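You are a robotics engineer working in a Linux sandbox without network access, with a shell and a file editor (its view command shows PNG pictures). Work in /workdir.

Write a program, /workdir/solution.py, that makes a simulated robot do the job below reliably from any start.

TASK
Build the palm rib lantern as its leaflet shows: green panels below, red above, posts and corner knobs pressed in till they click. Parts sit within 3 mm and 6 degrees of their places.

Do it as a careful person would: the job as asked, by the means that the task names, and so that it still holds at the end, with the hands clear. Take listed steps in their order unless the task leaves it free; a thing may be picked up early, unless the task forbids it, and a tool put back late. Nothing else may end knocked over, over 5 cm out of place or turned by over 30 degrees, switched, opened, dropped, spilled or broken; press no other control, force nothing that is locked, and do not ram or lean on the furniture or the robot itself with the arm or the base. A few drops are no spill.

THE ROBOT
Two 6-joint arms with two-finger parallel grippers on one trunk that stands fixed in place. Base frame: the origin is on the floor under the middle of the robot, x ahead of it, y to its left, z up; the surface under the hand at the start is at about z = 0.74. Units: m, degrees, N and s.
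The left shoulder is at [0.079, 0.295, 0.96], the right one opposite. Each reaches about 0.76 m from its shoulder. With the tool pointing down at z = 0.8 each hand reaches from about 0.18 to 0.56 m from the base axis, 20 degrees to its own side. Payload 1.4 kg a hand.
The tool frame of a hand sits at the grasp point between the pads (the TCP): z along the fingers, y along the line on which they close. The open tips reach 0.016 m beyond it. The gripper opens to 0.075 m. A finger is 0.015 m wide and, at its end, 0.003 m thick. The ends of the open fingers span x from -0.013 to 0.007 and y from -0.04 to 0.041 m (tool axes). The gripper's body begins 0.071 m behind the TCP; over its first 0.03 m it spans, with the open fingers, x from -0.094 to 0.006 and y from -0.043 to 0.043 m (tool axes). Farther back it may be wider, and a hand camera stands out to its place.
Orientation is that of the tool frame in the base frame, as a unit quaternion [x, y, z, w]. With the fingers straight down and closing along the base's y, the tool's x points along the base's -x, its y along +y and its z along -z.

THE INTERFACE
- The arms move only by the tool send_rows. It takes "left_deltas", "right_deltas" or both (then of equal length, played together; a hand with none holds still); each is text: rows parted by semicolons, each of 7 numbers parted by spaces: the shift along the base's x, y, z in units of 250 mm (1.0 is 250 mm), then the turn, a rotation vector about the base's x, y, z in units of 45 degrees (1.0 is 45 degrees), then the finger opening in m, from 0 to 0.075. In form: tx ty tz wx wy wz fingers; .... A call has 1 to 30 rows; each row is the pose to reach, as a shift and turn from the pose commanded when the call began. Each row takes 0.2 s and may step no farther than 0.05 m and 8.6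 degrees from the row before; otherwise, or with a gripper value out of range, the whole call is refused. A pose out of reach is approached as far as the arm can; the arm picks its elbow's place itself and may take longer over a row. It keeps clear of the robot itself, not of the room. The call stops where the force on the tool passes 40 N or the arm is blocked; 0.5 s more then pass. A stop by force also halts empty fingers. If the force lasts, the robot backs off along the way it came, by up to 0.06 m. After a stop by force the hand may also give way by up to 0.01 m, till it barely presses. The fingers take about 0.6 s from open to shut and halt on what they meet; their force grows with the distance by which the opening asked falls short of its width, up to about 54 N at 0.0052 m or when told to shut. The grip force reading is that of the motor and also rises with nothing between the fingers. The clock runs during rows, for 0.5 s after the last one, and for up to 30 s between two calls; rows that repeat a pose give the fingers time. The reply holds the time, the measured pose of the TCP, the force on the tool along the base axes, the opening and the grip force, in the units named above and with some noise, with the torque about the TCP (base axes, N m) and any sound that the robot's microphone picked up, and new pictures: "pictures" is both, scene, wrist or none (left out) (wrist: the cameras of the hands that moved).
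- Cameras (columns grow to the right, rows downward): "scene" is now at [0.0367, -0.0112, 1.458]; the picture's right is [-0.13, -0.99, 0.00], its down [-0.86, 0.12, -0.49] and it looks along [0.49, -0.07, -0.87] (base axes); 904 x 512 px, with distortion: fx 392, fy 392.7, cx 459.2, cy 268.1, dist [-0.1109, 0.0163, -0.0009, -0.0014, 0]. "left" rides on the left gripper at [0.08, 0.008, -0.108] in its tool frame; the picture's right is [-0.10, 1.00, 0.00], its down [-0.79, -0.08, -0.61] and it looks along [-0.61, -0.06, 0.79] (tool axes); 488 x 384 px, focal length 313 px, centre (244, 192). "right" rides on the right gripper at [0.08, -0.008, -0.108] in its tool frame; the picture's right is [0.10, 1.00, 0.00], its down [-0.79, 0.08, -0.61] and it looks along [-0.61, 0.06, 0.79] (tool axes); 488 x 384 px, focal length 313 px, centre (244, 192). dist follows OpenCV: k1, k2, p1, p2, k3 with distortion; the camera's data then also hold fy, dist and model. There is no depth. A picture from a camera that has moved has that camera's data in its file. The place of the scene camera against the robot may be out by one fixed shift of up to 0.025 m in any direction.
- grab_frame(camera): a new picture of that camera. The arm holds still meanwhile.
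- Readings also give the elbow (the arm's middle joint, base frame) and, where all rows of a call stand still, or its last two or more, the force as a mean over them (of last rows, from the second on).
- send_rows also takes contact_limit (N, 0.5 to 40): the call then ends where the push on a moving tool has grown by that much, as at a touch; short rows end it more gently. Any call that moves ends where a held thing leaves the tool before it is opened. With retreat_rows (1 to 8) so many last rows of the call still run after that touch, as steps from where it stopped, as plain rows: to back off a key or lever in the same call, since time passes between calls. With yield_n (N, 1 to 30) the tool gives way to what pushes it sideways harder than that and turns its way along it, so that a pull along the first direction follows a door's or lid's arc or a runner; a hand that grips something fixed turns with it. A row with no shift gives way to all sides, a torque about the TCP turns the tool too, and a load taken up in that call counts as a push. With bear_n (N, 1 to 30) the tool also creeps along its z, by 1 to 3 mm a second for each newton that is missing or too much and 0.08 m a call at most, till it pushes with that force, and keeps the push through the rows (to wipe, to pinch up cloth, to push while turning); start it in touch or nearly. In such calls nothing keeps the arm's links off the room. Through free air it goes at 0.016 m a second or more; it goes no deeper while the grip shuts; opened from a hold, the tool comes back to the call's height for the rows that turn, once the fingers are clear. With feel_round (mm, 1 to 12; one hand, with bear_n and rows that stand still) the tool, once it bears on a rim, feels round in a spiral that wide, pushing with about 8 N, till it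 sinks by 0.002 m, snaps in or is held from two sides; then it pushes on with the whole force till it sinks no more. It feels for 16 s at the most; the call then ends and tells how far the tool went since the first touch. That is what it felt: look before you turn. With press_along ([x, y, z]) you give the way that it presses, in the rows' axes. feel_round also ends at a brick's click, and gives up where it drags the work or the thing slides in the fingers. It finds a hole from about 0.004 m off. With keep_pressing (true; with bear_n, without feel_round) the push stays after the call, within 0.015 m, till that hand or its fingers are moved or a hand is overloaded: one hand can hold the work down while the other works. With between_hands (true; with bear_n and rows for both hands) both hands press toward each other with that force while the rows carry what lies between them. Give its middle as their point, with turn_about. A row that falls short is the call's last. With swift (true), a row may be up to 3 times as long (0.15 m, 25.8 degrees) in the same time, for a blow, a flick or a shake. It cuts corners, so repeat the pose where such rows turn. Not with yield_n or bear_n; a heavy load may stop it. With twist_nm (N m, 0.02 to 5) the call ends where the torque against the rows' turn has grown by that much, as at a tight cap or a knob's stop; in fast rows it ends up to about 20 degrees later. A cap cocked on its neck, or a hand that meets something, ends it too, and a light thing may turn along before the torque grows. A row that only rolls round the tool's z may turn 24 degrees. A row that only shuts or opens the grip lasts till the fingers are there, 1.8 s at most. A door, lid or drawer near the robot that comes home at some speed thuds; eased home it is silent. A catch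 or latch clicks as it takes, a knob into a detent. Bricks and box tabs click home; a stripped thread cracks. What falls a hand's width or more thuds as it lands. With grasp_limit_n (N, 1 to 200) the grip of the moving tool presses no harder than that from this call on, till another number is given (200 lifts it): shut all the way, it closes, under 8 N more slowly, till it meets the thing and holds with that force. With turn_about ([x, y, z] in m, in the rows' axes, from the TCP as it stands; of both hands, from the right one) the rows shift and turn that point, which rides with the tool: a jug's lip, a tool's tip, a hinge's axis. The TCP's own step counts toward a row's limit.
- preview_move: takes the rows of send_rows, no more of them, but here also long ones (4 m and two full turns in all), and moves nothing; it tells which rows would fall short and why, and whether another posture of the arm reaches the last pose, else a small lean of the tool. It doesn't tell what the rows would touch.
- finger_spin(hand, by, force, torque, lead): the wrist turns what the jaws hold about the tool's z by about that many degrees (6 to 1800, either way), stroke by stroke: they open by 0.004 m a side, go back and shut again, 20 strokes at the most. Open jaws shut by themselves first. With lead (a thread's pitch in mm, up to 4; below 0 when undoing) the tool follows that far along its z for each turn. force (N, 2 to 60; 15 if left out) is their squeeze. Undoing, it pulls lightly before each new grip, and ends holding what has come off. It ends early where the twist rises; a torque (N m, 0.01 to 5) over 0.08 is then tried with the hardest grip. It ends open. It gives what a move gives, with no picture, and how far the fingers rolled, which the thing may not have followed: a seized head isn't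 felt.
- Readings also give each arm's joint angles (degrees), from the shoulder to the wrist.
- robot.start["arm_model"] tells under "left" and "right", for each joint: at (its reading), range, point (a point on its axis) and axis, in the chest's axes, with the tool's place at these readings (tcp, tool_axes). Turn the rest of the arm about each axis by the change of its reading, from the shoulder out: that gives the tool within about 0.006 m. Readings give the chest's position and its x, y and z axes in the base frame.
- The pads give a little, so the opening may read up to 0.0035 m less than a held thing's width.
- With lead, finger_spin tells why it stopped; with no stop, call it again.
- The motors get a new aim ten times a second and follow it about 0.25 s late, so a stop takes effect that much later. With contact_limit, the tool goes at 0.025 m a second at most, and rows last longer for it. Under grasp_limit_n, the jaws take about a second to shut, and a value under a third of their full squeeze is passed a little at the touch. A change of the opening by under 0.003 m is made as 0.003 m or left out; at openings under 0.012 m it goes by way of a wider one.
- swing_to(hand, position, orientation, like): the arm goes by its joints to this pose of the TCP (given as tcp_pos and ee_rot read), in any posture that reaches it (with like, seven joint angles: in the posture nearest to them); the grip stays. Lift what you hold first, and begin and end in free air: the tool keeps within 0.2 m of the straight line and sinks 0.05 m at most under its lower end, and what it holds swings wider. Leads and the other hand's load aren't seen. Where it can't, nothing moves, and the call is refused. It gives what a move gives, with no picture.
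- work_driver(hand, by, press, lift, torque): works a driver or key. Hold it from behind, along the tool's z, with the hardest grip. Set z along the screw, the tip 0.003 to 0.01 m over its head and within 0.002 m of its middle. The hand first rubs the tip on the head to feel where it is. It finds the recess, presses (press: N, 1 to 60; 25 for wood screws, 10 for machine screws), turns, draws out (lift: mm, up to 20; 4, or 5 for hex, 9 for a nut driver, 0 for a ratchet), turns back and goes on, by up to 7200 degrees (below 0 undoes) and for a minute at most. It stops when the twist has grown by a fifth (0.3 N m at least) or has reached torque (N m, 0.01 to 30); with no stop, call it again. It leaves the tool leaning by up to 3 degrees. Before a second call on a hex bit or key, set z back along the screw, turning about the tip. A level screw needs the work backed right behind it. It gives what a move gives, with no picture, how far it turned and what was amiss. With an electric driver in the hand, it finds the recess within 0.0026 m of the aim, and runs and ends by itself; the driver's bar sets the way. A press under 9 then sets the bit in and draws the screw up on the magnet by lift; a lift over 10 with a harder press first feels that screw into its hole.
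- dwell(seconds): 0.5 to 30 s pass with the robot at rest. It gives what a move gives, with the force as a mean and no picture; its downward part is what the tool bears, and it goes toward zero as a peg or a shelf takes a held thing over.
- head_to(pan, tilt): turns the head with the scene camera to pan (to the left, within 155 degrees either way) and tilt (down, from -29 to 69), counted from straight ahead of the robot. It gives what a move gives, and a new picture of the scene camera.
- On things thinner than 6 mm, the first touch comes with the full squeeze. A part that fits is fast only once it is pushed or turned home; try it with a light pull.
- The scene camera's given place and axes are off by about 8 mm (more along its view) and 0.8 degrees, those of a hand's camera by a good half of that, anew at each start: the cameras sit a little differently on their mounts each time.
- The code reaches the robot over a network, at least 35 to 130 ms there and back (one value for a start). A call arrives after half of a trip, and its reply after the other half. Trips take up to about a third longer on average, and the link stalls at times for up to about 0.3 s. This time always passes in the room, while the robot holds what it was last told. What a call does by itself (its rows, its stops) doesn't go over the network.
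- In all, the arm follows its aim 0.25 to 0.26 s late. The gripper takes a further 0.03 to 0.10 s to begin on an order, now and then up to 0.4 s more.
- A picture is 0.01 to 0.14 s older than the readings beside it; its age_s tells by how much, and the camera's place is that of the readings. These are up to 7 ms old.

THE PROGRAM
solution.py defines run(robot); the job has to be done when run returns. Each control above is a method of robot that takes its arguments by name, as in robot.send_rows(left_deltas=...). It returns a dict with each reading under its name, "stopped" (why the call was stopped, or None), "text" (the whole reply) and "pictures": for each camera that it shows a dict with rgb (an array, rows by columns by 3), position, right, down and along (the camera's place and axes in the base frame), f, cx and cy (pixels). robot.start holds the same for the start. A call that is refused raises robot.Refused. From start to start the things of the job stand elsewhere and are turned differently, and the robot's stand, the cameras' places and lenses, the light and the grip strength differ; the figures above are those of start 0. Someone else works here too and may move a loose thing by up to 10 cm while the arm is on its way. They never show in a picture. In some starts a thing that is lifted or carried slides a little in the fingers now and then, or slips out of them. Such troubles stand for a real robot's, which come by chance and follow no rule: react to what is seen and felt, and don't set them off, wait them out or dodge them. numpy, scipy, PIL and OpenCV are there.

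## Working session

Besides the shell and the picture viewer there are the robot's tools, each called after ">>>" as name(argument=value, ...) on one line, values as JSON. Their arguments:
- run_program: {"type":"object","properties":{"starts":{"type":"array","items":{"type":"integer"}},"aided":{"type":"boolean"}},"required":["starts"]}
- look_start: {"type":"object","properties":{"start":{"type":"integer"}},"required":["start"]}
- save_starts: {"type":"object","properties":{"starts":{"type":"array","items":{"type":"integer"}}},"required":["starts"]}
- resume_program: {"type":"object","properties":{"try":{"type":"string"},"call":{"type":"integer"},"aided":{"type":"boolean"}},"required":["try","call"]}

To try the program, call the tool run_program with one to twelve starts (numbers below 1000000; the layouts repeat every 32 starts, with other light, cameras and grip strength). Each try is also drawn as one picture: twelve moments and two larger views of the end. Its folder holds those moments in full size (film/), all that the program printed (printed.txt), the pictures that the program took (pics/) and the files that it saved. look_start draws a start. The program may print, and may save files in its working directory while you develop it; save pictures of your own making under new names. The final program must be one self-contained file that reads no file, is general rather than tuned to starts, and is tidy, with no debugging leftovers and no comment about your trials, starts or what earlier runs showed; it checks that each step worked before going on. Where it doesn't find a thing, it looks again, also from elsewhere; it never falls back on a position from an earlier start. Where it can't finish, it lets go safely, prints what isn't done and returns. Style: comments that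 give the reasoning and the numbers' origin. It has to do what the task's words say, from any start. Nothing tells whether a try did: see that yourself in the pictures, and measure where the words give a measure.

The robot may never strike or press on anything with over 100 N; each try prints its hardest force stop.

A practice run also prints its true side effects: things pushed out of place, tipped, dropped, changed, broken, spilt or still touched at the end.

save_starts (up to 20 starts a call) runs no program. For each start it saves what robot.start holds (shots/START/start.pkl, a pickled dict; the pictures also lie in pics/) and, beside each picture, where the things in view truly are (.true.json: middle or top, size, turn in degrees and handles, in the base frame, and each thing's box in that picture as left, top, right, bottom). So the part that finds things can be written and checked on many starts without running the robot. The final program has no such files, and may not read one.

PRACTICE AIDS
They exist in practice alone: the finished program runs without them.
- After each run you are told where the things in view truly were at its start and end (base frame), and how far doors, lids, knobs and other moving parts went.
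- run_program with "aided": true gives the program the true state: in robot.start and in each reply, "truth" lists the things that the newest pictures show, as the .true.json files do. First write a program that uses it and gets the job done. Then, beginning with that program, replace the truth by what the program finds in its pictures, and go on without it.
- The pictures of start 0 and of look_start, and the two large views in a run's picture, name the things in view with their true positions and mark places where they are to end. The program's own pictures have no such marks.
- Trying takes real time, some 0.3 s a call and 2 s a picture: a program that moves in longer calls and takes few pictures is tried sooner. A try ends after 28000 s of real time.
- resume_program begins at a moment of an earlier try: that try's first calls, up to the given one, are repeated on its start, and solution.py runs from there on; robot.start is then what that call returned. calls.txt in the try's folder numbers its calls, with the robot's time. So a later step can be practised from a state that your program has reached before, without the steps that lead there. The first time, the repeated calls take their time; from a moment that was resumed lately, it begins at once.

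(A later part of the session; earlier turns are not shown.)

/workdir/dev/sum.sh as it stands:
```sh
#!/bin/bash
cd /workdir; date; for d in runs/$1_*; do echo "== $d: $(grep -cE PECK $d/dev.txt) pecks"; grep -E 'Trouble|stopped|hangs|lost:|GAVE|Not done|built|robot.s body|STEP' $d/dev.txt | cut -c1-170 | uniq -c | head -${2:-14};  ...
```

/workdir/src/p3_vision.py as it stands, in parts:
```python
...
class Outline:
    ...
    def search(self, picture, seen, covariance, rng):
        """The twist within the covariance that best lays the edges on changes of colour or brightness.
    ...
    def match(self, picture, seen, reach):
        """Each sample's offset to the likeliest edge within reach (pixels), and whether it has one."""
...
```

>>> run_program(starts=[100,101,103,106], aided=true)

```text
start 100: the program ran to its end; ended at 2518 s after 853 calls; force stops 0; side effects: none; picture: runs/045_start100/film.png
truly, at the start (base frame, m): lantern base middle [0.569, 0.162, 0.752], turned -109.0 degrees; candle cup middle [0.353, 0.392, 0.751], turned 122.0 degrees; battery candle middle [0.362, 0.318, 0.771], turned -32.0 degrees; green woven panel middle [0.435, 0.469, 0.776], turned -90.0 degrees; green woven panel middle [0.485, 0.341, 0.776], turned -90.0 degrees; green woven panel middle [0.585, 0.469, 0.776], turned -90.0 degrees; green woven panel middle [0.535, 0.341, 0.776], turned -90.0 degrees; red woven panel middle [0.485, 0.469, 0.776], turned -90.0 degrees; red woven panel middle [0.435, 0.341, 0.776], turned -90.0 degrees; red woven panel middle [0.535, 0.469, 0.776], turned -90.0 degrees; red woven panel middle [0.585, 0.341, 0.776], turned -90.0 degrees; top frame middle [0.426, -0.299, 0.745], turned 20.0 degrees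; lantern roof middle [0.383, 0.113, 0.765], turned 137.0 degrees; grooved post middle [0.6, -0.035, 0.829], turned -90.0 degrees; corner knob middle [0.31, -0.037, 0.752], turned 113.0 degrees; grooved post middle [0.6, -0.085, 0.829], turned -90.0 degrees
truly, at the end (base frame, m): lantern base middle [0.359, 0.007, 0.752], turned -89.0 degrees; green woven panel middle [0.301, 0.006, 0.794], turned 91.0 degrees; green woven panel middle [0.359, 0.065, 0.794], turned -179.0 degrees; red woven panel middle [0.358, 0.065, 0.854], turned -179.0 degrees; red woven panel middle [0.301, 0.006, 0.854], turned 91.0 degrees; top frame middle [0.359, 0.007, 0.891], turned 91.0 degrees; lantern roof middle [0.359, 0.007, 0.913], turned -179.0 degrees; grooved post middle [0.3, 0.064, 0.829], turned -89.0 degrees; corner knob middle [0.302, -0.052, 0.908], turned 128.0 degrees; grooved post middle [0.416, 0.066, 0.829], turned -89.0 degrees; corner knob middle [0.3, 0.064, 0.908], turned -130.0 degrees; grooved post middle [0.302, -0.052, 0.829], turned 1.0 degrees; corner knob middle [0.416, 0.066, 0.908], turned 34.0 degrees; corner knob middle [0.418, -0.05, 0.908], turned 78.0 degrees

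start 101: the program ran to its end; ended at 3335 s after 1067 calls; force stops 0; side effects: none; picture: runs/045_start101/film.png
truly, at the start (base frame, m): lantern base middle [0.447, -0.006, 0.752], turned -89.0 degrees; candle cup middle [0.237, 0.328, 0.751], turned 85.0 degrees; battery candle middle [0.419, -0.12, 0.771], turned -2.0 degrees; green woven panel middle [0.335, 0.319, 0.776], turned -90.0 degrees; green woven panel middle [0.385, 0.191, 0.776], turned -90.0 degrees; green woven panel middle [0.485, 0.319, 0.776], turned -90.0 degrees; green woven panel middle [0.435, 0.191, 0.776], turned -90.0 degrees; red woven panel middle [0.385, 0.319, 0.776], turned -90.0 degrees; red woven panel middle [0.335, 0.191, 0.776], turned -90.0 degrees; red woven panel middle [0.435, 0.319, 0.776], turned -90.0 degrees; red woven panel middle [0.485, 0.191, 0.776], turned -90.0 degrees; top frame middle [0.318, -0.424, 0.745], turned 17.0 degrees; lantern roof middle [0.283, -0.066, 0.765], turned -44.0 degrees; grooved post middle [0.5, -0.185, 0.829], turned -90.0 degrees; corner knob middle [0.541, -0.456, 0.752], turned -150.0 degrees; grooved post middle [0.5, -0.235, 0.829], turned -90.0 degrees
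truly, at the end (base frame, m): lantern base middle [0.335, 0.007, 0.752], turned -91.0 degrees; battery candle middle [0.335, 0.007, 0.791], turned 13.0 degrees; green woven panel middle [0.336, 0.065, 0.794], turned 178.0 degrees; green woven panel middle [0.393, 0.005, 0.794], turned -91.0 degrees; green woven panel middle [0.277, 0.009, 0.794], turned 88.0 degrees; red woven panel middle [0.337, 0.064, 0.854], turned 178.0 degrees; red woven panel middle [0.393, 0.005, 0.854], turned -92.0 degrees; red woven panel middle [0.276, 0.009, 0.854], turned 88.0 degrees; red woven panel middle [0.333, -0.051, 0.854], turned -1.0 degrees; top frame middle [0.335, 0.007, 0.891], turned 88.0 degrees; lantern roof middle [0.398, -0.57, 0.765], turned -134.0 degrees; corner knob middle [0.391, -0.053, 0.908], turned -105.0 degrees; grooved post middle [0.394, 0.063, 0.829], turned -2.0 degrees; corner knob middle [0.275, -0.05, 0.908], turned -141.0 degrees; grooved post middle [0.275, -0.05, 0.829], turned -3.0 degrees; corner knob middle [0.367, -0.267, 0.75], turned 103.0 degrees

start 103: the program ran to its end; ended at 2304 s after 753 calls; force stops 0; side effects: none; picture: runs/045_start103/film.png
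truly, at the start (base frame, m): lantern base middle [0.383, -0.038, 0.752], turned -92.0 degrees; candle cup middle [0.262, 0.158, 0.751], turned 30.0 degrees; battery candle middle [0.307, -0.155, 0.771], turned -33.0 degrees; green woven panel middle [0.335, 0.269, 0.776], turned -90.0 degrees; green woven panel middle [0.385, 0.141, 0.776], turned -90.0 degrees; green woven panel middle [0.485, 0.269, 0.776], turned -90.0 degrees; green woven panel middle [0.435, 0.141, 0.776], turned -90.0 degrees; red woven panel middle [0.385, 0.269, 0.776], turned -90.0 degrees; red woven panel middle [0.335, 0.141, 0.776], turned -90.0 degrees; red woven panel middle [0.435, 0.269, 0.776], turned -90.0 degrees; red woven panel middle [0.485, 0.141, 0.776], turned -90.0 degrees; top frame middle [0.36, -0.468, 0.745], turned -81.0 degrees; lantern roof middle [0.381, -0.288, 0.765], turned -22.0 degrees; grooved post middle [0.5, -0.235, 0.829], turned -90.0 degrees; corner knob middle [0.528, 0.098, 0.752], turned -138.0 degrees; grooved post middle [0.5, -0.285, 0.829], turned -90.0 degrees
truly, at the end (base frame, m): lantern base middle [0.352, -0.02, 0.752], turned -87.0 degrees; battery candle middle [0.352, -0.019, 0.791], turned -18.0 degrees; green woven panel middle [0.349, 0.039, 0.794], turned 3.0 degrees; green woven panel middle [0.354, -0.077, 0.794], turned 3.0 degrees; green woven panel middle [0.293, -0.022, 0.794], turned -87.0 degrees; green woven panel middle [0.41, -0.017, 0.794], turned -87.0 degrees; red woven panel middle [0.349, 0.039, 0.854], turned 3.0 degrees; red woven panel middle [0.409, -0.017, 0.854], turned -87.0 degrees; red woven panel middle [0.294, -0.023, 0.854], turned -87.0 degrees; red woven panel middle [0.354, -0.078, 0.854],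 turned -177.0 degrees; top frame middle [0.352, -0.019, 0.891], turned 3.0 degrees; lantern roof middle [0.351, -0.02, 0.913], turned 3.0 degrees; grooved post middle [0.412, -0.075, 0.829], turned -86.0 degrees; corner knob middle [0.291, 0.035, 0.908], turned 176.0 degrees; grooved post middle [0.407, 0.041, 0.829], turned -87.0 degrees; corner knob middle [0.412, -0.075, 0.908], turned 125.0 degrees

start 106: the program ran to its end; ended at 2364 s after 804 calls; force stops 0; side effects: none; picture: runs/045_start106/film.png
truly, at the start (base frame, m): lantern base middle [0.492, 0.179, 0.752], turned 179.0 degrees; candle cup middle [0.269, 0.41, 0.751], turned 180.0 degrees; battery candle middle [0.247, 0.249, 0.771], turned 157.0 degrees; green woven panel middle [0.335, 0.469, 0.776], turned -90.0 degrees; green woven panel middle [0.385, 0.341, 0.776], turned -90.0 degrees; green woven panel middle [0.485, 0.469, 0.776], turned -90.0 degrees; green woven panel middle [0.435, 0.341, 0.776], turned -90.0 degrees; red woven panel middle [0.385, 0.469, 0.776], turned -90.0 degrees; red woven panel middle [0.335, 0.341, 0.776], turned -90.0 degrees; red woven panel middle [0.435, 0.469, 0.776], turned -90.0 degrees; red woven panel middle [0.485, 0.341, 0.776], turned -90.0 degrees; top frame middle [0.328, -0.228, 0.745], turned 171.0 degrees; lantern roof middle [0.4, 0.014, 0.765], turned -116.0 degrees; grooved post middle [0.5, -0.035, 0.829], turned -90.0 degrees; corner knob middle [0.339, 0.169, 0.752], turned 153.0 degrees; grooved post middle [0.5, -0.085, 0.829], turned -90.0 degrees
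truly, at the end (base frame, m): lantern base middle [0.342, 0.033, 0.752], turned -180.0 degrees; battery candle middle [0.343, 0.033, 0.791], turned 142.0 degrees; green woven panel middle [0.284, 0.033, 0.794], turned 90.0 degrees; green woven panel middle [0.342, 0.091, 0.794], turned -180.0 degrees; red woven panel middle [0.342, 0.092, 0.854], turned -180.0 degrees; red woven panel middle [0.284, 0.033, 0.854], turned 90.0 degrees; top frame middle [0.342, 0.033, 0.891], turned -90.0 degrees; lantern roof middle [0.342, 0.033, 0.913], turned -89.0 degrees; corner knob middle [0.4, 0.092, 0.908], turned 154.0 degrees; grooved post middle [0.4, 0.092, 0.829], turned 1.0 degrees; corner knob middle [0.284, 0.091, 0.908], turned 119.0 degrees; grooved post middle [0.285, -0.025, 0.829], turned 1.0 degrees; corner knob middle [0.401, -0.024, 0.908], turned -80.0 degrees; grooved post middle [0.284, 0.091, 0.829], turned 0.0 degrees; corner knob middle [0.285, -0.025, 0.908], turned -179.0 degrees
```

```bash
cd /workdir && dev/sum.sh 045 30 && grep -n "^== .*knob\|Trouble\|GAVE\|Not done\|heard\|stopped" runs/045_start101/dev.txt | cut -c1-220 | tail -70
```

```text
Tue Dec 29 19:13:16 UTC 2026
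== runs/045_start100: 0 pecks
      1 Trouble: the knob is not where it was.
      1 The lantern is built.
== runs/045_start101: 103 pecks
      1 Trouble: the top frame has been moved.
      2 The knob hangs 10 mm over its seat.
      1 The knob hangs 11 mm over its seat.
      1 The knob hangs 12 mm over its seat.
      1 Trouble: the knob does not go into its seat.
      1   lost: ['post rack']
      1 The knob hangs 12 mm over its seat.
      3 The knob hangs 13 mm over its seat.
      1 Trouble: the knob does not go into its seat.
      1   lost: ['post rack']
      1 Trouble: the left arm did not get all the way (row 27 (row 27: the arm would meet the other arm; short by 0.009 m and 2.0 degrees)).
      2 The knob hangs 13 mm over its seat.
      1 The knob hangs 14 mm over its seat.
      1 The knob hangs 13 mm over its seat.
      1 Trouble: the knob does not go into its seat.
      1   lost: ['post rack']
      1 Trouble: the post rack is nowhere to be seen.
      3 The knob hangs 13 mm over its seat.
      1 The knob hangs 16 mm over its seat.
      1 Trouble: the knob does not go into its seat.
      1 GAVE UP no headway with the knob
      1 Not done: 1 x knob not put in; 1 x roof not put in.
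== runs/045_start103: 0 pecks
      8   lost: ['knob']
      1 The lantern is built.
== runs/045_start106: 0 pecks
      1 The lantern is built.
67:   #180 send_rows {'heard': 'snap'}
78:   #209 send_rows {'heard': 'snap'}
92:   #245 send_rows {'heard': 'snap'}
103:   #281 send_rows {'heard': 'snap'}
228:Trouble: the top frame has been moved.
241:== #626 t=1846 real=1684 wait=1551 cpu=115 knob right cost 0.1 pitch 15 drop 0 from 557,-440 to 395,-42
250:   #653 send_rows {'heard': 'snap'}
252:== #660 t=1952 real=1788 wait=1651 cpu=119 knob right cost 1.0 pitch 25 drop 0 from 624,-347 to 394,73
261:   #685 send_rows {'heard': 'snap'}
263:== #691 t=2049 real=1882 wait=1741 cpu=123 knob left cost 2.7 pitch 35 drop 0 from 612,6 to 280,-43
272:   #717 send_rows {'heard': 'snap'}
274:== #723 t=2150 real=1992 wait=1844 cpu=130 knob right cost 3.8 pitch 15 drop 0 from 200,-244 to 380,-299
282:== #744 t=2193 real=2027 wait=1877 cpu=132 knob right cost 0.1 pitch 15 drop 0 from 360,-311 to 278,72
330:Trouble: the knob does not go into its seat.
333:== #827 t=2488 real=2472 wait=2311 cpu=144 knob right cost 0.2 pitch 14 drop 0 from 279,73 to 278,73
374:Trouble: the knob does not go into its seat.
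377:Trouble: the left arm did not get all the way (row 27 (row 27: the arm would meet the other arm; short by 0.009 m and 2.0 degrees)).
378:== #900 t=2744 real=2907 wait=2735 cpu=154 knob right cost 0.7 pitch 11 drop 3 from 169,-491 to 278,74
419:Trouble: the knob does not go into its seat.
425:Trouble: the post rack is nowhere to be seen.
426:== #983 t=3045 real=3408 wait=3220 cpu=171 knob right cost 1.0 pitch 10 drop 3 from 168,-490 to 278,73
467:Trouble: the knob does not go into its seat.
468:GAVE UP no headway with the knob
469:== #1056 t=3310 real=3864 wait=3667 cpu=181 knob right cost 0.3 pitch 11 drop 6 from 280,73 to 380,-259
474:Not done: 1 x knob not put in; 1 x roof not put in.
```

```bash
cd /workdir && sed -n 272,336p runs/045_start101/dev.txt | cut -c1-240; sed -n 372,382p runs/045_start101/dev.txt | cut -c1-240; sed -n 418,430p runs/045_start101/dev.txt | cut -c1-240; cat dev/ov.py; cat dev/tr.py
```

```text
   #717 send_rows {'heard': 'snap'}
   done, off seat [0. 0. 0. 0. 0. 0.]
== #723 t=2150 real=1992 wait=1844 cpu=130 knob right cost 3.8 pitch 15 drop 0 from 200,-244 to 380,-299
  look #725 right | knob [0.9] [-1.1  0.7  0.   0.   0.   0. ]
  look #727 right | knob [1.0] [ 0.7  0.2  0.1 -0.  -0.  -0.1]
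  look #729 right | knob [None] None
  look #734 right | knob [0.73, 0.79, 0.91, 0.89, 0.87, 0.74, 0.84, 0.28, 0.73, 0.66, 0.67, 0.61, 0.8, 0.88, 0.66, 0.27] [  7.6  -1.1 -14.6   0.   -2.4  -0.1]
     lower #738 to 0.0 push 1.5 circle 0 -> [ 3.75 -1.06 -3.14  0.07 -0.69 -0.2 ] F [2.8, 0.4, -1.8] op 19.4 gf 59.1
  look #742 right | knob [0.46, 0.65] [-0.8  0.1 -0.2  0.1  0.1  0. ]
   done, off seat [ 1.09 -0.07  0.    0.    0.    0.  ]
== #744 t=2193 real=2027 wait=1877 cpu=132 knob right cost 0.1 pitch 15 drop 0 from 360,-311 to 278,72
  look #746 right | knob [0.65, 0.64] [ 0.5  0.1  0.1 -0.   0.1  0. ]
  look #748 right | knob [0.57, 0.56] [ 0.1 -0.1 -0.  -0.1  0.  -0. ]
  look #750 right | knob [0.56, 0.51] [-0.3 -0.3 -0.2 -0.   0.1 -0.1]
  look #756 right left | knob [0.28, 0.5, 0.54, 0.61, 0.66, 0.8, 0.55, 0.66, 0.51, 0.77, None, 0.25, None, 0.48, None, 0.49, 0.44, 0.76, 0.37, 0.81, 0.63, 0.79, 0.55, 0.46, 0.45, 0.75, None, 0.58, None, 0.65, None, 0.34] [ 4.5 -0.7 -3.   1.
  look #762 right left | knob [0.64, 0.75, 0.43, 0.71, 0.53, 0.65, 0.52, 0.66, 0.26, 0.71, None, 0.46, 0.34, 0.47, None, None] [-0.2  0.1  0.   0.1  0.1  0. ] | base [0.96, 0.99] [ 0.1  0.1  0.4 -0.  -0.2  0. ]
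     lower #767 to 8.0 push 0.0 circle 0 -> [ 0.3  -0.49  9.99 -0.01 -0.38  0.23] F [-1.5, -4.5, -1.1] op 19.4 gf 59.1
     lower #768 to 0.0 push 0.0 circle 0 -> [ 0.22 -1.33  9.99 -0.44 -0.74 -0.16] F [-3.0, -4.9, 1.9] op 19.4 gf 59.2
     lower #769 to 0.0 push 0.0 PECK [1.43 0.82] -> [ 2.41 -2.94 10.08 -0.49 -1.21  0.19] F [0.6, 0.3, 4.1] op 19.4 gf 59.0
     lower #770 to 0.0 push 0.0 PECK [-1.43  0.82] -> [ 1.63  0.18 10.22 -0.47 -1.06  0.18] F [0.3, 1.4, 3.8] op 19.4 gf 59.0
     lower #771 to 0.0 push 0.0 PECK [-0.   -1.65] -> [-1.09 -1.47  9.97 -0.   -0.89  0.09] F [-0.4, -0.1, 5.1] op 19.4 gf 59.3
     lower #772 to 0.0 push 0.0 PECK [0.   1.65] -> [ 2.54 -1.15  9.95 -0.55 -0.81  0.1 ] F [-2.0, -2.4, 3.3] op 19.4 gf 59.0
     lower #773 to 0.0 push 0.0 PECK [-1.43 -0.82] -> [-0.42  0.07  9.98 -0.44 -1.07 -0.12] F [-1.4, -0.2, 2.9] op 19.4 gf 59.1
     lower #774 to 0.0 push 0.0 PECK [ 1.43 -0.82] -> [ 0.62 -2.56  9.88 -0.32 -1.06  0.06] F [-1.6, -1.3, 3.2] op 19.4 gf 59.0
The knob hangs 10 mm over its seat.
  look #776 right left | knob [0.74, 0.8, 0.87, 0.62, 0.81, 0.79, 0.48, 0.74, 0.55, 0.3, 0.43, 0.55, 0.39, 0.4, 0.2, 0.7] [ 0.3  0.   0.3  0.4 -0.6  0.1] | base [1.0, 0.99] [ 0.6  0.2  0.  -0.  -0.1 -0.1]
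  look #779 right left | knob [0.46, 0.65, 0.53, 0.65, 0.47, 0.52, 0.4, 0.57, 0.3, 0.75, None, 0.28, 0.47, 0.23, None, 0.0] [-1.1  0.3  0.6  0.1  0.4 -0.1] | base [1.0, 0.99] [ 0.6  0.1  0.2  0.  -0.1  0.1]
     lower #785 to 8.0 push 0.0 circle 0 -> [ 1.05 -0.41 11.09 -0.19 -0.29 -0.09] F [-2.1, -1.8, 0.0] op 19.4 gf 59.3
     lower #786 to 8.0 push 0.0 PECK [1.43 0.82] -> [ 1.6  -1.91 11.21  0.03 -0.36 -0.05] F [-0.5, -0.4, 0.7] op 19.4 gf 59.2
     lower #787 to 8.0 push 0.0 PECK [-1.43  0.82] -> [ 1.27  1.38 10.95 -0.1  -0.22 -0.18] F [-0.5, -1.5, 0.0] op 19.4 gf 59.2
     lower #788 to 0.0 push 0.0 circle 0 -> [ 1.22  0.63 10.86 -0.09 -1.02 -0.13] F [-1.0, -0.3, 3.9] op 19.4 gf 59.5
     lower #789 to 0.0 push 0.0 PECK [1.43 0.82] -> [ 2.17 -1.21 10.89 -0.05 -1.09  0.04] F [-1.6, -2.9, 1.3] op 19.4 gf 59.1
     lower #790 to 0.0 push 0.0 PECK [-1.43  0.82] -> [ 0.76  0.66 10.76 -0.39 -0.93  0.24] F [0.1, 0.2, 3.7] op 19.4 gf 58.8
     lower #791 to 0.0 push 0.0 PECK [-0.   -1.65] -> [-0.79 -1.2  10.72 -0.31 -1.01  0.16] F [0.2, 0.8, 4.3] op 19.4 gf 58.8
     lower #792 to 0.0 push 0.0 PECK [0.   1.65] -> [ 2.39 -0.56 10.6  -0.36 -0.78 -0.02] F [-3.1, -6.0, 1.7] op 19.4 gf 58.9
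     lower #793 to 0.0 push 0.0 PECK [-1.43 -0.82] -> [ 0.07  1.06 10.94 -0.35 -1.11  0.  ] F [0.0, -1.3, 4.2] op 19.4 gf 59.3
     lower #794 to 0.0 push 0.0 PECK [ 1.43 -0.82] -> [ 1.32 -0.63 10.26 -0.25 -0.91  0.36] F [-2.5, -4.8, 1.7] op 19.4 gf 58.9
The knob hangs 10 mm over its seat.
  look #796 right left | knob [0.54, 0.69, 0.39, 0.72, 0.68, 0.62, 0.66, 0.39, 0.74, 0.41, 0.29, 0.63, None, 0.41, None, 0.14] [ 0.8 -0.2 -0.2  0.  -0.7  0.1] | base [0.99, 0.99] [-0.4  1.   0.1 -0.  -0.1  0. ]
  look #799 right left | knob [0.52, 0.79, 0.4, 0.65, 0.42, 0.69, 0.63, 0.71, 0.12, 0.52, 0.17, 0.5, 0.58, 0.01, None, 0.6] [-1.2  0.3  0.6  0.1  0.3 -0.1] | base [0.99, 0.99] [ 0.8 -0.6  0.1  0.  -0.1 -0.2]
     lower #802 to 8.0 push 0.0 circle 0 -> [ 0.26 -0.45 11.26 -0.07 -0.38  0.12] F [-0.9, -2.1, -1.6] op 19.4 gf 59.1
     lower #803 to 8.0 push 0.0 PECK [1.43 0.82] -> [ 2.19 -1.19 11.23 -0.1  -0.31 -0.21] F [-0.6, -1.5, -0.3] op 19.4 gf 58.8
     lower #804 to 8.0 push 0.0 PECK [-1.43  0.82] -> [ 1.72  1.12 11.4  -0.11 -0.47 -0.05] F [0.8, -0.5, 1.2] op 19.4 gf 58.9
     lower #805 to 8.0 push 0.0 PECK [-0.   -1.65] -> [-0.42 -0.63 11.25 -0.11 -0.49 -0.15] F [-0.5, -0.4, 0.0] op 19.4 gf 59.0
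     lower #806 to 8.0 push 0.0 PECK [0.   1.65] -> [ 2.37  1.09 11.59  0.17 -0.45  0.25] F [4.2, 5.9, 2.9] op 19.4 gf 58.6
     lower #807 to 8.0 push 0.0 PECK [-1.43 -0.82] -> [-0.77  0.74 11.1  -0.19 -0.56 -0.06] F [0.4, -0.3, 1.2] op 19.4 gf 59.0
     lower #808 to 8.0 push 0.0 PECK [ 1.43 -0.82] -> [-0.49 -1.59 11.34 -0.03 -0.4  -0.2 ] F [-0.2, -1.0, 0.3] op 19.4 gf 59.1
The knob hangs 11 mm over its seat.
  look #810 right left | knob [0.23, 0.75, 0.23, 0.77, 0.4, 0.59, 0.43, 0.71, 0.49, 0.83, 0.39, 0.29, None, 0.22, None, 0.43] [ 0.1  0.   0.3 -0.1 -0.6  0.1] | base [0.99, 0.99] [ 0.2  0.3  0.1  0.  -0.1 -0. ]
  look #813 right left | knob [0.53, 0.57, 0.64, 0.7, 0.4, 0.67, 0.52, 0.7, 0.48, 0.65, None, 0.42, 0.43, 0.15, None, None] [-0.5  0.1  0.3  0.1  0.3 -0. ] | base [1.0, 0.99] [-0.1  0.3 -0.1  0.1 -0.   0.1]
     lower #816 to 8.0 push 0.0 circle 0 -> [ 0.79 -0.53 11.91 -0.18 -0.4   0.1 ] F [-0.4, -0.1, 1.4] op 19.4 gf 59.0
     lower #817 to 8.0 push 0.0 PECK [1.43 0.82] -> [ 2.48 -1.57 12.02 -0.06 -0.48 -0.19] F [0.7, 1.5, 1.7] op 19.4 gf 58.7
     lower #818 to 8.0 push 0.0 PECK [-1.43  0.82] -> [ 0.65  1.87 11.95 -0.11 -0.27 -0.31] F [-1.1, -2.5, 0.2] op 19.4 gf 59.1
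     lower #819 to 8.0 push 0.0 PECK [-0.   -1.65] -> [-0.27 -0.08 11.68 -0.01 -0.55  0.09] F [0.1, -0.5, 2.3] op 19.4 gf 59.3
     lower #820 to 8.0 push 0.0 PECK [0.   1.65] -> [ 2.22  0.77 11.66 -0.14 -0.57 -0.03] F [-1.5, -2.8, 0.9] op 19.4 gf 58.7
     lower #821 to 8.0 push 0.0 PECK [-1.43 -0.82] -> [-0.29  1.03 11.62  0.01 -0.4  -0.02] F [-0.5, -2.0, 0.6] op 19.4 gf 58.6
     lower #822 to 8.0 push 0.0 PECK [ 1.43 -0.82] -> [ 0.42 -1.49 11.98 -0.26 -0.48  0.11] F [0.2, -0.4, -0.1] op 19.4 gf 59.2
The knob hangs 12 mm over its seat.
Trouble: the knob does not go into its seat.
  lost: ['post rack']
  look #827 left
== #827 t=2488 real=2472 wait=2311 cpu=144 knob right cost 0.2 pitch 14 drop 0 from 279,73 to 278,73
  look #831 right left | knob [0.21, 0.62, 0.16, 0.57, 0.15, 0.62, 0.25, 0.58, 0.03, 0.62, 0.0, 0.55, 0.45, 0.35, 0.16, 0.24] [ 0.3 -0.1 -0.  -0.1 -0.8  0.1] | base [1.0, 0.99] [ 0.3  0.4 -0.1  0.  -0.  -0. ]
  look #834 right left | knob [0.17, 0.59, 0.41, 0.6, 0.49, 0.6, None, 0.55, None, 0.64, None, 0.28, None, 0.26, None, 0.25] [-0.3  0.1  0.3  0.1 -0.4  0. ] | base [1.0, 0.99] [ 0.2 -0.1  0.  -0.  -0.1 -0. ]
     lower #838 to 8.0 push 0.0 circle 0 -> [-0.15 -1.24 12.35 -0.33 -0.39 -0.04] F [1.6, 4.0, 2.7] op 19.4 gf 58.9
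     lower #889 to 8.0 push 0.0 PECK [ 1.43 -0.82] -> [-0.29 -2.67 12.49 -0.35 -0.43 -0.2 ] F [-0.9, -1.6, 1.2] op 19.4 gf 58.9
The knob hangs 13 mm over its seat.
Trouble: the knob does not go into its seat.
  lost: ['post rack']
   #893 send_rows {'left hand out of reach, approached as far as the arm can': 'row 27 (row 27: the arm would meet the other arm; short by 0.009 m and 2.0 degrees)'}
Trouble: the left arm did not get all the way (row 27 (row 27: the arm would meet the other arm; short by 0.009 m and 2.0 degrees)).
== #900 t=2744 real=2907 wait=2735 cpu=154 knob right cost 0.7 pitch 11 drop 3 from 169,-491 to 278,74
  look #903 right left | knob [0.43, 0.71, 0.48, 0.77, 0.38, 0.59, 0.41, 0.73, 0.14, 0.65, 0.17, 0.69, 0.33, 0.32, 0.7, 0.07] [-0.4  0.2  0.6 -0.1 -0.2 -0. ] | base [1.0, 0.98] [ 0.1 -0.   0.2  0.  -0.1 -0. ]
  look #906 right left | knob [None, 0.69, None, 0.66, None, 0.61, None, 0.66, None, 0.72, None, 0.41, None, 0.08, None, 0.02] [ 0.  -0.  -0.1 -0.1 -0.1 -0.1] | base [1.0, 0.98] [ 0.2 -0.1  0.1 -0.  -0.1  0. ]
     lower #912 to 8.0 push 0.0 circle 0 -> [ 1.3  -0.76 13.01 -0.2  -0.41  0.23] F [-0.2, -2.2, -0.2] op 19.4 gf 58.6
     lower #913 to 8.0 push 0.0 PECK [1.43 0.82] -> [ 2.02 -2.4  13.71 -0.22 -0.75 -0.  ] F [0.7, 0.8, 1.8] op 19.4 gf 58.6
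The knob hangs 13 mm over its seat.
Trouble: the knob does not go into its seat.
  lost: ['post rack']
  look #970 left
  look #972 left
  look #974 left
  look #976 left
Trouble: the post rack is nowhere to be seen.
== #983 t=3045 real=3408 wait=3220 cpu=171 knob right cost 1.0 pitch 10 drop 3 from 168,-490 to 278,73
  look #986 right left | knob [0.4, 0.4, 0.39, 0.7, 0.3, 0.59, 0.36, 0.63, 0.31, 0.62, 0.24, 0.59, 0.05, 0.68, 0.14, 0.71, 0.41, 0.44, 0.38, 0.51, 0.39, 0.43, 0.19, 0.51, 0.39, 0.34, 0.31, 0.52, 0.16, 0.46, 0.22, 0.22] [-0.  0.  0. -0. -0. 
  look #992 right left | knob [0.37, 0.43, 0.38, 0.43, 0.66, 0.38, None, 0.41, None, 0.53, None, 0.2, None, 0.36, None, 0.02] [ 0. -0. -0.  0.  0. -0.] | base [None, 0.98] [ 0.6 -0.2  0.2  0.  -0.1  0. ]
     lower #997 to 8.0 push 0.0 circle 0 -> [ 0.57 -0.94 13.21 -0.69 -0.61 -0.03] F [0.5, 3.6, 2.8] op 19.4 gf 59.0
     lower #998 to 8.0 push 0.0 PECK [1.43 0.82] -> [ 0.43 -2.14 12.9  -0.53 -0.24  0.05] F [-3.7, -5.9, -0.7] op 19.4 gf 58.9
# ov.py run n... : overlays after redoing the looks that begin at these calls
exec(open('/workdir/dev/replay.py').read())
_obs=World.observe; _sh={}
def _o(self,t,*a,**k):
    r=_obs(self,t,*a,**k); _sh.setdefault(t,[]).append(r if r is None else round(float(r),2)); return r
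World.observe=_o
ims=[]; run=sys.argv[1]
for n in sys.argv[2:]:
    if '_' in n: run=n; continue
    b,cams,w=relook(run,int(n)); _sh.clear()
    try: r=b.look(cams,*w)
    except Exception as e: r=repr(e)
    print(n,r,[(t.kind.name,_sh.get(t)) for t in w])
    ims+=[overlay(b,p,c) for p,c in b.shots]
sheet(ims,2,'/tmp/m.png')
# tr.py run word from to : the true places of things so named, whenever they change
exec(open('/workdir/dev/replay.py').read())
log=readlog(sys.argv[1]); seen={}
for n in sorted(log):
    if int(sys.argv[3])<=n<=int(sys.argv[4]):
        for t in log[n][2].get('truth',[]) if log[n][2].get('pictures') else []:
            if sys.argv[2] in t['name']:
                key=tuple(np.round(np.array(t['centre'])/.003).astype(int))
                if key not in seen:
                    seen[key]=1
                    if len(sys.argv)<6 or n>int(sys.argv[5]): print(n,t['name'],(np.array(t['centre'])*1e3).round(),{k:v for k,v in t.items() if k not in('name','centre','box','boxes','handles')})
```

```bash
cd /workdir && export OMP_NUM_THREADS=1 OPENBLAS_NUM_THREADS=1 && python3 dev/tr.py 045_start101 knob 720 1067 | cut -c1-200; python3 dev/ov.py 045_start101 727 729 734 742 746 750 2>&1 | cut -c1-200
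```

```text
723 corner knob [391. -53. 908.] {'size': [0.021, 0.021, 0.025], 'yaw': -105.0, 'tilt': 0, 'foot_top_z': [0.896, 0.921]}
725 corner knob [275. -51. 908.] {'size': [0.021, 0.021, 0.025], 'yaw': -141.0, 'tilt': 0, 'foot_top_z': [0.896, 0.921]}
725 corner knob [ 190. -249.  752.] {'size': [0.021, 0.021, 0.025], 'yaw': -173.0, 'tilt': 0, 'foot_top_z': [0.74, 0.765]}
734 corner knob [ 367. -307.  772.] {'size': [0.021, 0.021, 0.025], 'yaw': -158.0, 'tilt': 0, 'foot_top_z': [0.76, 0.785]}
736 corner knob [ 368. -307.  772.] {'size': [0.021, 0.021, 0.025], 'yaw': -158.0, 'tilt': 0, 'foot_top_z': [0.76, 0.785]}
742 corner knob [ 346. -321.  750.] {'size': [0.021, 0.021, 0.025], 'yaw': 108.0, 'tilt': 88, 'foot_top_z': [0.736, 0.765]}
827 corner knob [276.  62. 939.] {'size': [0.021, 0.021, 0.025], 'yaw': 150.0, 'tilt': 90, 'foot_top_z': [0.925, 0.953]}
831 corner knob [277.  61. 937.] {'size': [0.021, 0.021, 0.025], 'yaw': 166.0, 'tilt': 89, 'foot_top_z': [0.923, 0.951]}
834 corner knob [278.  62. 926.] {'size': [0.021, 0.021, 0.025], 'yaw': 168.0, 'tilt': 88, 'foot_top_z': [0.912, 0.94]}
846 corner knob [278.  61. 935.] {'size': [0.021, 0.021, 0.025], 'yaw': 168.0, 'tilt': 88, 'foot_top_z': [0.921, 0.949]}
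849 corner knob [277.  63. 924.] {'size': [0.021, 0.021, 0.025], 'yaw': 170.0, 'tilt': 87, 'foot_top_z': [0.91, 0.938]}
861 corner knob [277.  63. 937.] {'size': [0.021, 0.021, 0.025], 'yaw': 170.0, 'tilt': 87, 'foot_top_z': [0.923, 0.951]}
875 corner knob [278.  62. 937.] {'size': [0.021, 0.021, 0.025], 'yaw': 170.0, 'tilt': 87, 'foot_top_z': [0.923, 0.952]}
900 corner knob [ 148. -491. 1027.] {'size': [0.021, 0.021, 0.025], 'yaw': 32.0, 'tilt': 88, 'foot_top_z': [1.013, 1.042]}
903 corner knob [279.  62. 938.] {'size': [0.021, 0.021, 0.025], 'yaw': 168.0, 'tilt': 88, 'foot_top_z': [0.924, 0.952]}
924 corner knob [277.  64. 926.] {'size': [0.021, 0.021, 0.025], 'yaw': 168.0, 'tilt': 88, 'foot_top_z': [0.912, 0.939]}
954 corner knob [276.  65. 923.] {'size': [0.021, 0.021, 0.025], 'yaw': 170.0, 'tilt': 88, 'foot_top_z': [0.909, 0.938]}
1009 corner knob [277.  65. 926.] {'size': [0.021, 0.021, 0.025], 'yaw': -178.0, 'tilt': 89, 'foot_top_z': [0.912, 0.94]}
1060 corner knob [ 364. -271.  767.] {'size': [0.021, 0.021, 0.025], 'yaw': 99.0, 'tilt': 92, 'foot_top_z': [0.753, 0.781]}
1066 corner knob [ 367. -267.  750.] {'size': [0.021, 0.021, 0.025], 'yaw': 103.0, 'tilt': 90, 'foot_top_z': [0.738, 0.762]}
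727 [True] [('knob', [1.0])]
729 [None] [('knob', [None])]
734 [True, True] [('knob', [0.73, 0.79, 0.91, 0.89, 0.87, 0.74, 0.84, 0.28, 0.73, 0.66, 0.67, 0.61, 0.8, 0.88, 0.66, 0.27]), ('knob', [0.73, 0.79, 0.91, 0.89, 0.87, 0.74, 0.84, 0.28, 0.73, 0.66, 0.67,
742 [True] [('knob', [0.46, 0.65])]
746 [True] [('knob', [0.65, 0.64])]
750 [True] [('knob', [0.56, 0.51])]
```

View /tmp/m.png

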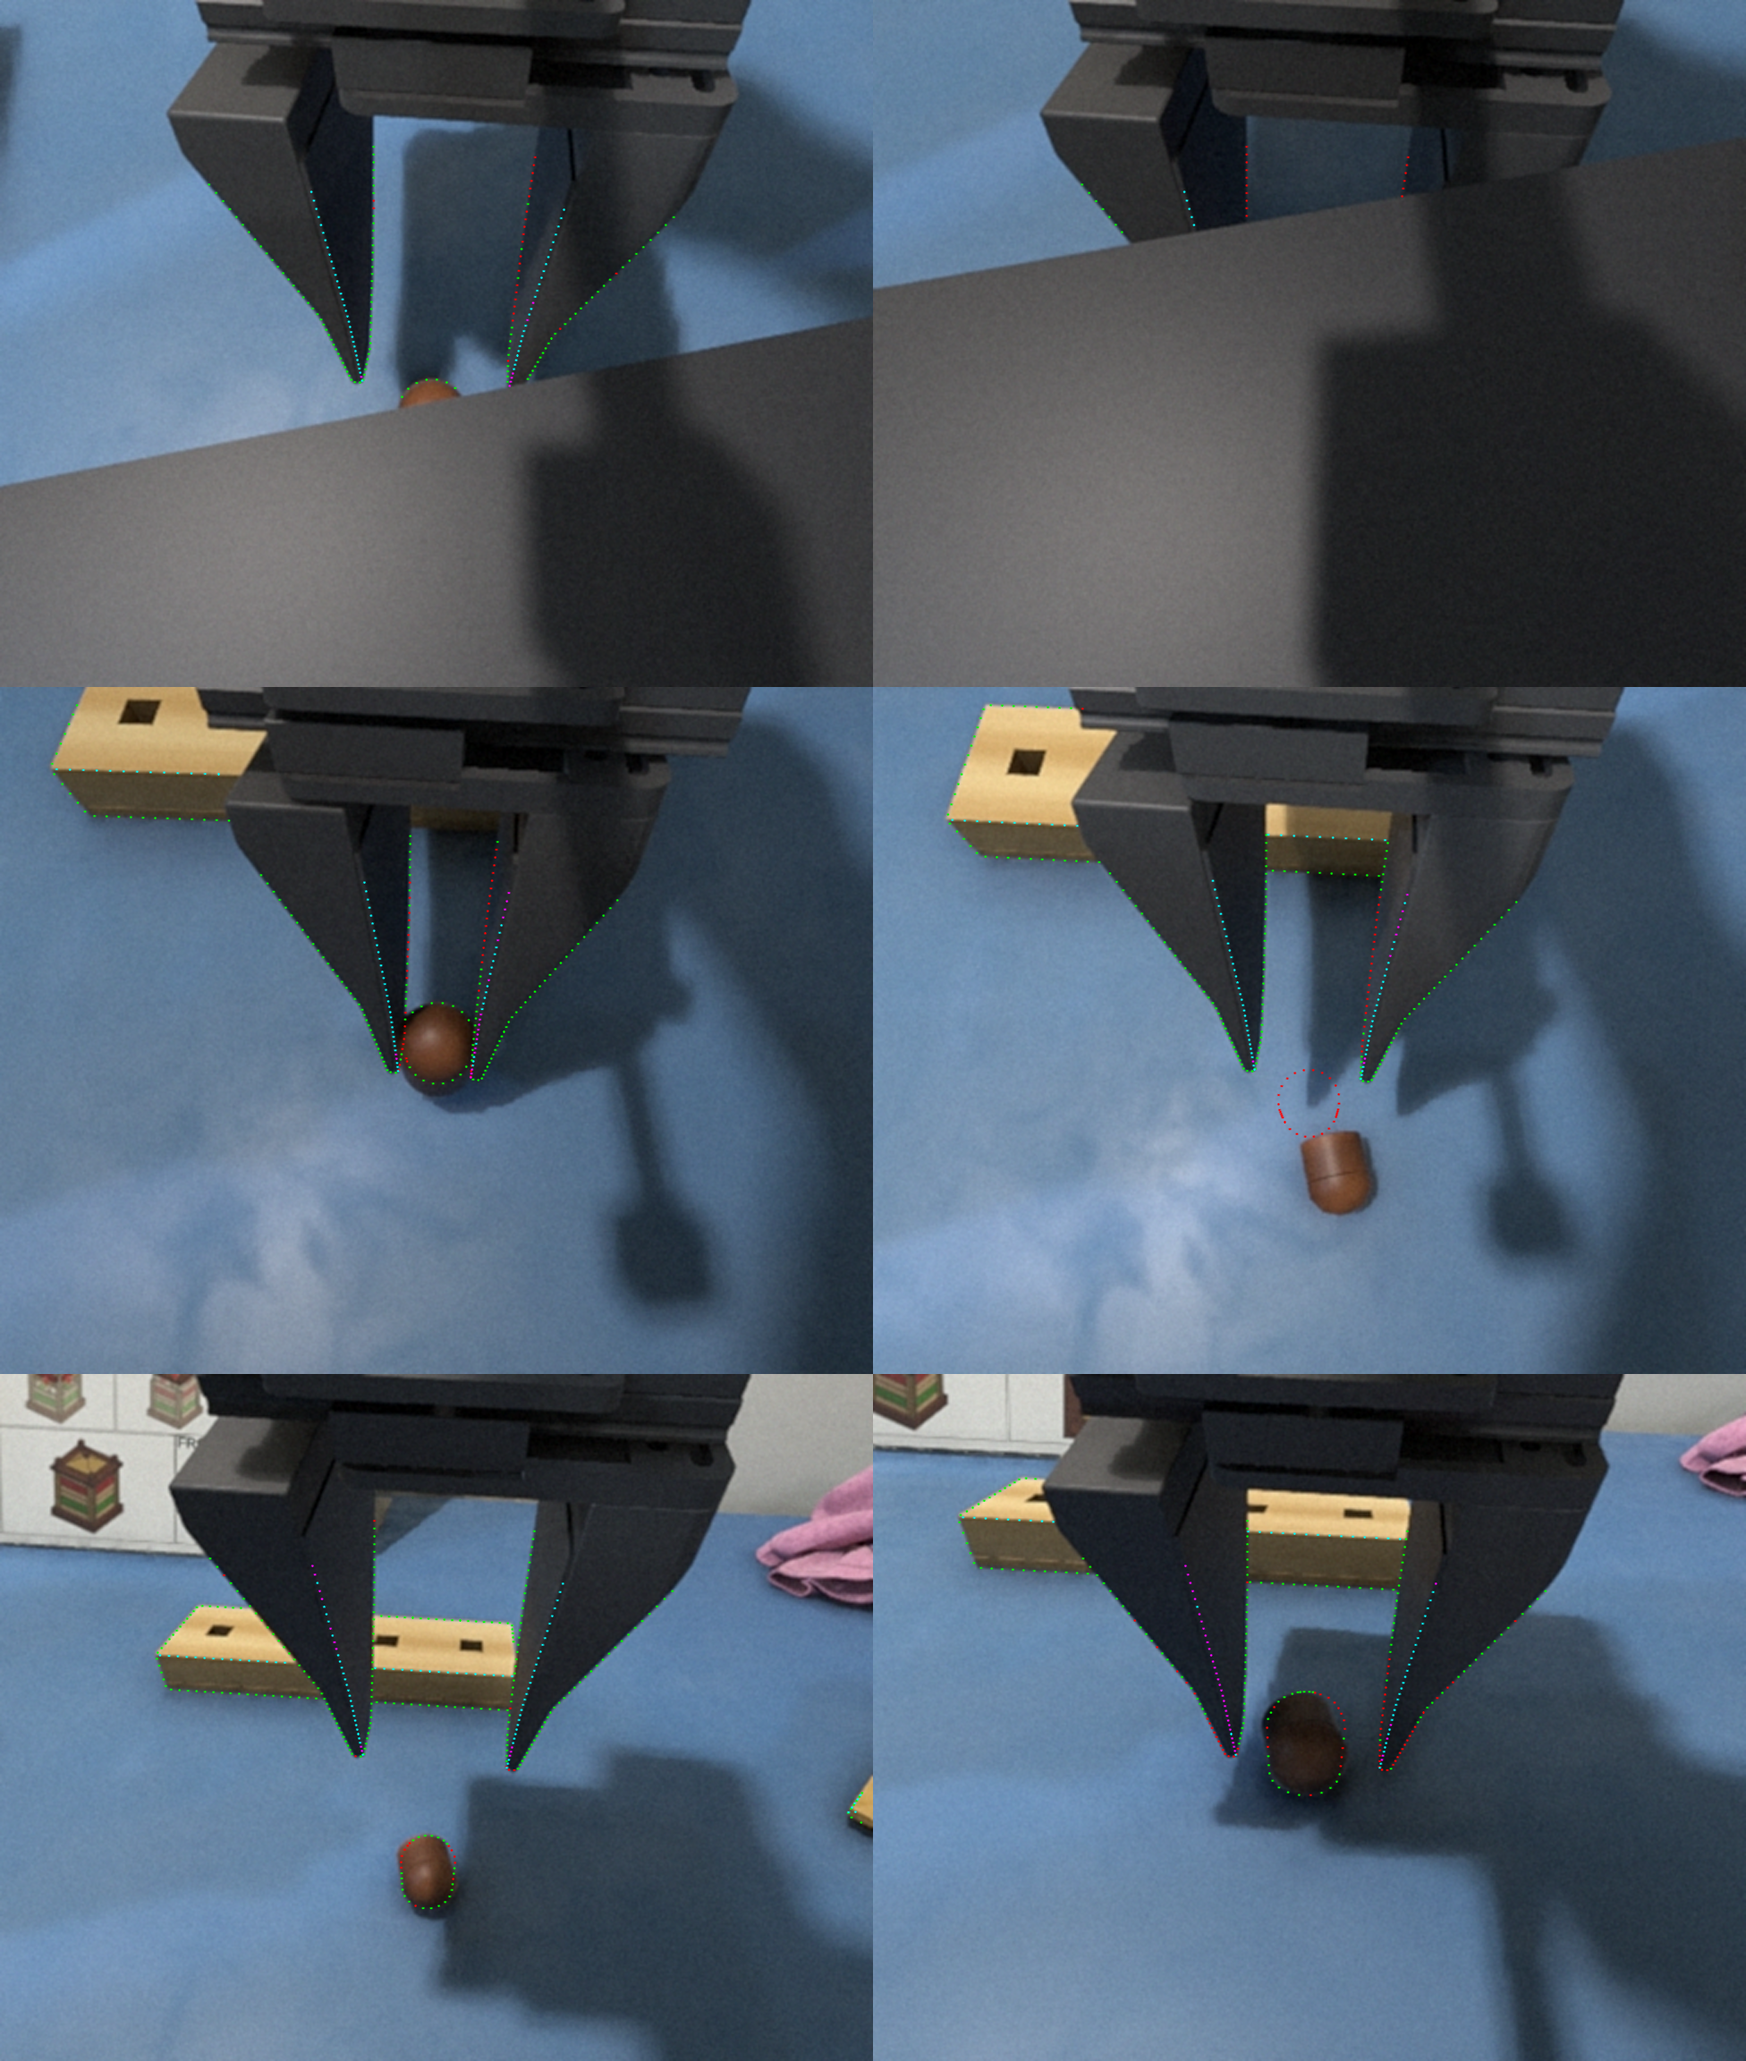

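```bash
cd /workdir && python3 - <<'E'
import re,glob,collections,ast
import numpy as np
st=collections.defaultdict(list); low=[]; sd=[]
for f in sorted(glob.glob('runs/04[345]_*/dev.txt')+glob.glob('runs/040_*/dev.txt')):
    k=0; kind=None; after=False
    for l in open(f):
        if l.startswith('== #'):
            kind=re.search(r'cpu=\d+ (.*?) (left|right) cost',l)[1]; k=0; after=False; head=l
        m=re.match(r'  look #(\d+) (left|right) \| ([a-z ]+) (\[[^\]]*\])',l)
        if 'push 1.5 circle' in l and kind!='base':
            after=True; sd.append((float(re.search(r'-> \[(.*?)\]',l)[1].split()[2]),kind,f[5:17],l.split()[1]))
        if m and kind==m[3] and kind in('knob','candle','cup','roof'):
            k+=1; s=[x for x in ast.literal_eval(m[4]) if x is not None]
            if s and (k<=3 or after):
                st[kind,'after' if after else k].append(max(s))
                if max(s)<0.75: low.append((f[5:17],m[1],kind,'after' if after else k,m[4]))
for key in sorted(st,key=str): v=np.array(st[key]); print(key,len(v),np.percentile(v,[0,2,5,20,50]).round(2))
for x in low: print(*x)
print(np.percentile([s[0] for s in sd],[0,2,5,20,50,80,95,100]).round(1)); print(sorted(sd)[:8]); print(sorted(sd)[-5:])
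E
grep -c "lost: \['p" runs/04[0345]_*/dev.txt | grep -v ':0'; ls runs/045_start101/ck_08[12]*
```

```text
('candle', 'after') 8 [0.87 0.87 0.88 0.91 0.96]
('candle', 1) 48 [0.18 0.85 0.94 0.97 0.98]
('candle', 2) 44 [0.77 0.85 0.87 0.93 0.96]
('candle', 3) 44 [0.69 0.8  0.83 0.89 0.93]
('cup', 'after') 8 [0.83 0.85 0.87 0.95 0.98]
('cup', 1) 51 [0.3  0.33 0.92 0.98 1.  ]
('cup', 2) 47 [0.02 0.69 0.84 0.9  0.94]
('cup', 3) 45 [0.57 0.66 0.75 0.9  0.96]
('knob', 'after') 48 [0.65 0.78 0.89 0.97 1.  ]
('knob', 1) 212 [0.65 0.87 0.92 0.97 1.  ]
('knob', 2) 212 [0.   0.8  0.85 0.94 1.  ]
('knob', 3) 204 [0.56 0.81 0.83 0.91 0.97]
('roof', 'after') 26 [0.8  0.84 0.88 0.92 0.94]
('roof', 1) 67 [0.79 0.8  0.83 0.9  0.94]
('roof', 2) 67 [0.09 0.85 0.92 0.94 0.95]
('roof', 3) 65 [0.9  0.91 0.92 0.93 0.94]
040_start65/ 68 knob 1 [0.7, 0.72]
040_start65/ 108 cup 3 [0.74, 0.67]
040_start74/ 196 cup 1 [0.29, 0.33, 0.25, 0.31]
040_start74/ 228 cup 1 [0.08, 0.3, 0.06, 0.3]
040_start80/ 117 cup 3 [0.64, 0.67]
040_start87/ 78 cup 2 [0.0, 0.01, 0.0, 0.02]
043_start91/ 42 roof 2 [0.0, 0.09, 0.0, 0.09]
044_start100 65 knob 2 [0.0, 0.0, 0.0, 0.0]
044_start102 150 candle 1 [0.0, 0.18, 0.0, 0.14]
044_start104 113 candle 3 [0.66, 0.69]
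044_start105 635 knob 2 [0.0, 0.0, 0.0, 0.0]
044_start108 102 cup 3 [0.57, 0.56]
045_start100 705 knob 2 [0.0, 0.0, 0.0, 0.0]
045_start101 742 knob after [0.46, 0.65]
045_start101 746 knob 1 [0.65, 0.64]
045_start101 748 knob 2 [0.57, 0.56]
045_start101 750 knob 3 [0.56, 0.51]
[-3.1 -1.4 -1.  -0.4  0.2  0.8  1.3  2.8]
[(-3.14, 'knob', '045_start101', '#738'), (-1.48, 'candle', '040_start76/', '#71'), (-1.39, 'cup', '043_start95/', '#74'), (-1.17, 'knob', '040_start84/', '#76'), (-1.06, 'cup', '040_start87/', '#51'), (-1.02, 'knob', '043_start92/', '#94'), (-1.0, 'cup', '040_start80/', '#124'), (-0.85, 'roof', '043_start88/', '#55')]
[(1.29, 'knob', '045_start100', '#112'), (1.36, 'roof', '040_start65/', '#52'), (1.36, 'roof', '043_start94/', '#55'), (1.74, 'candle', '044_start104', '#123'), (2.8, 'knob', '043_start99/', '#768')]
runs/045_start101/dev.txt:3
runs/045_start101/ck_0812_look.pkl
runs/045_start101/ck_0823_step.pkl
runs/045_start101/ck_0826_look.pkl
```

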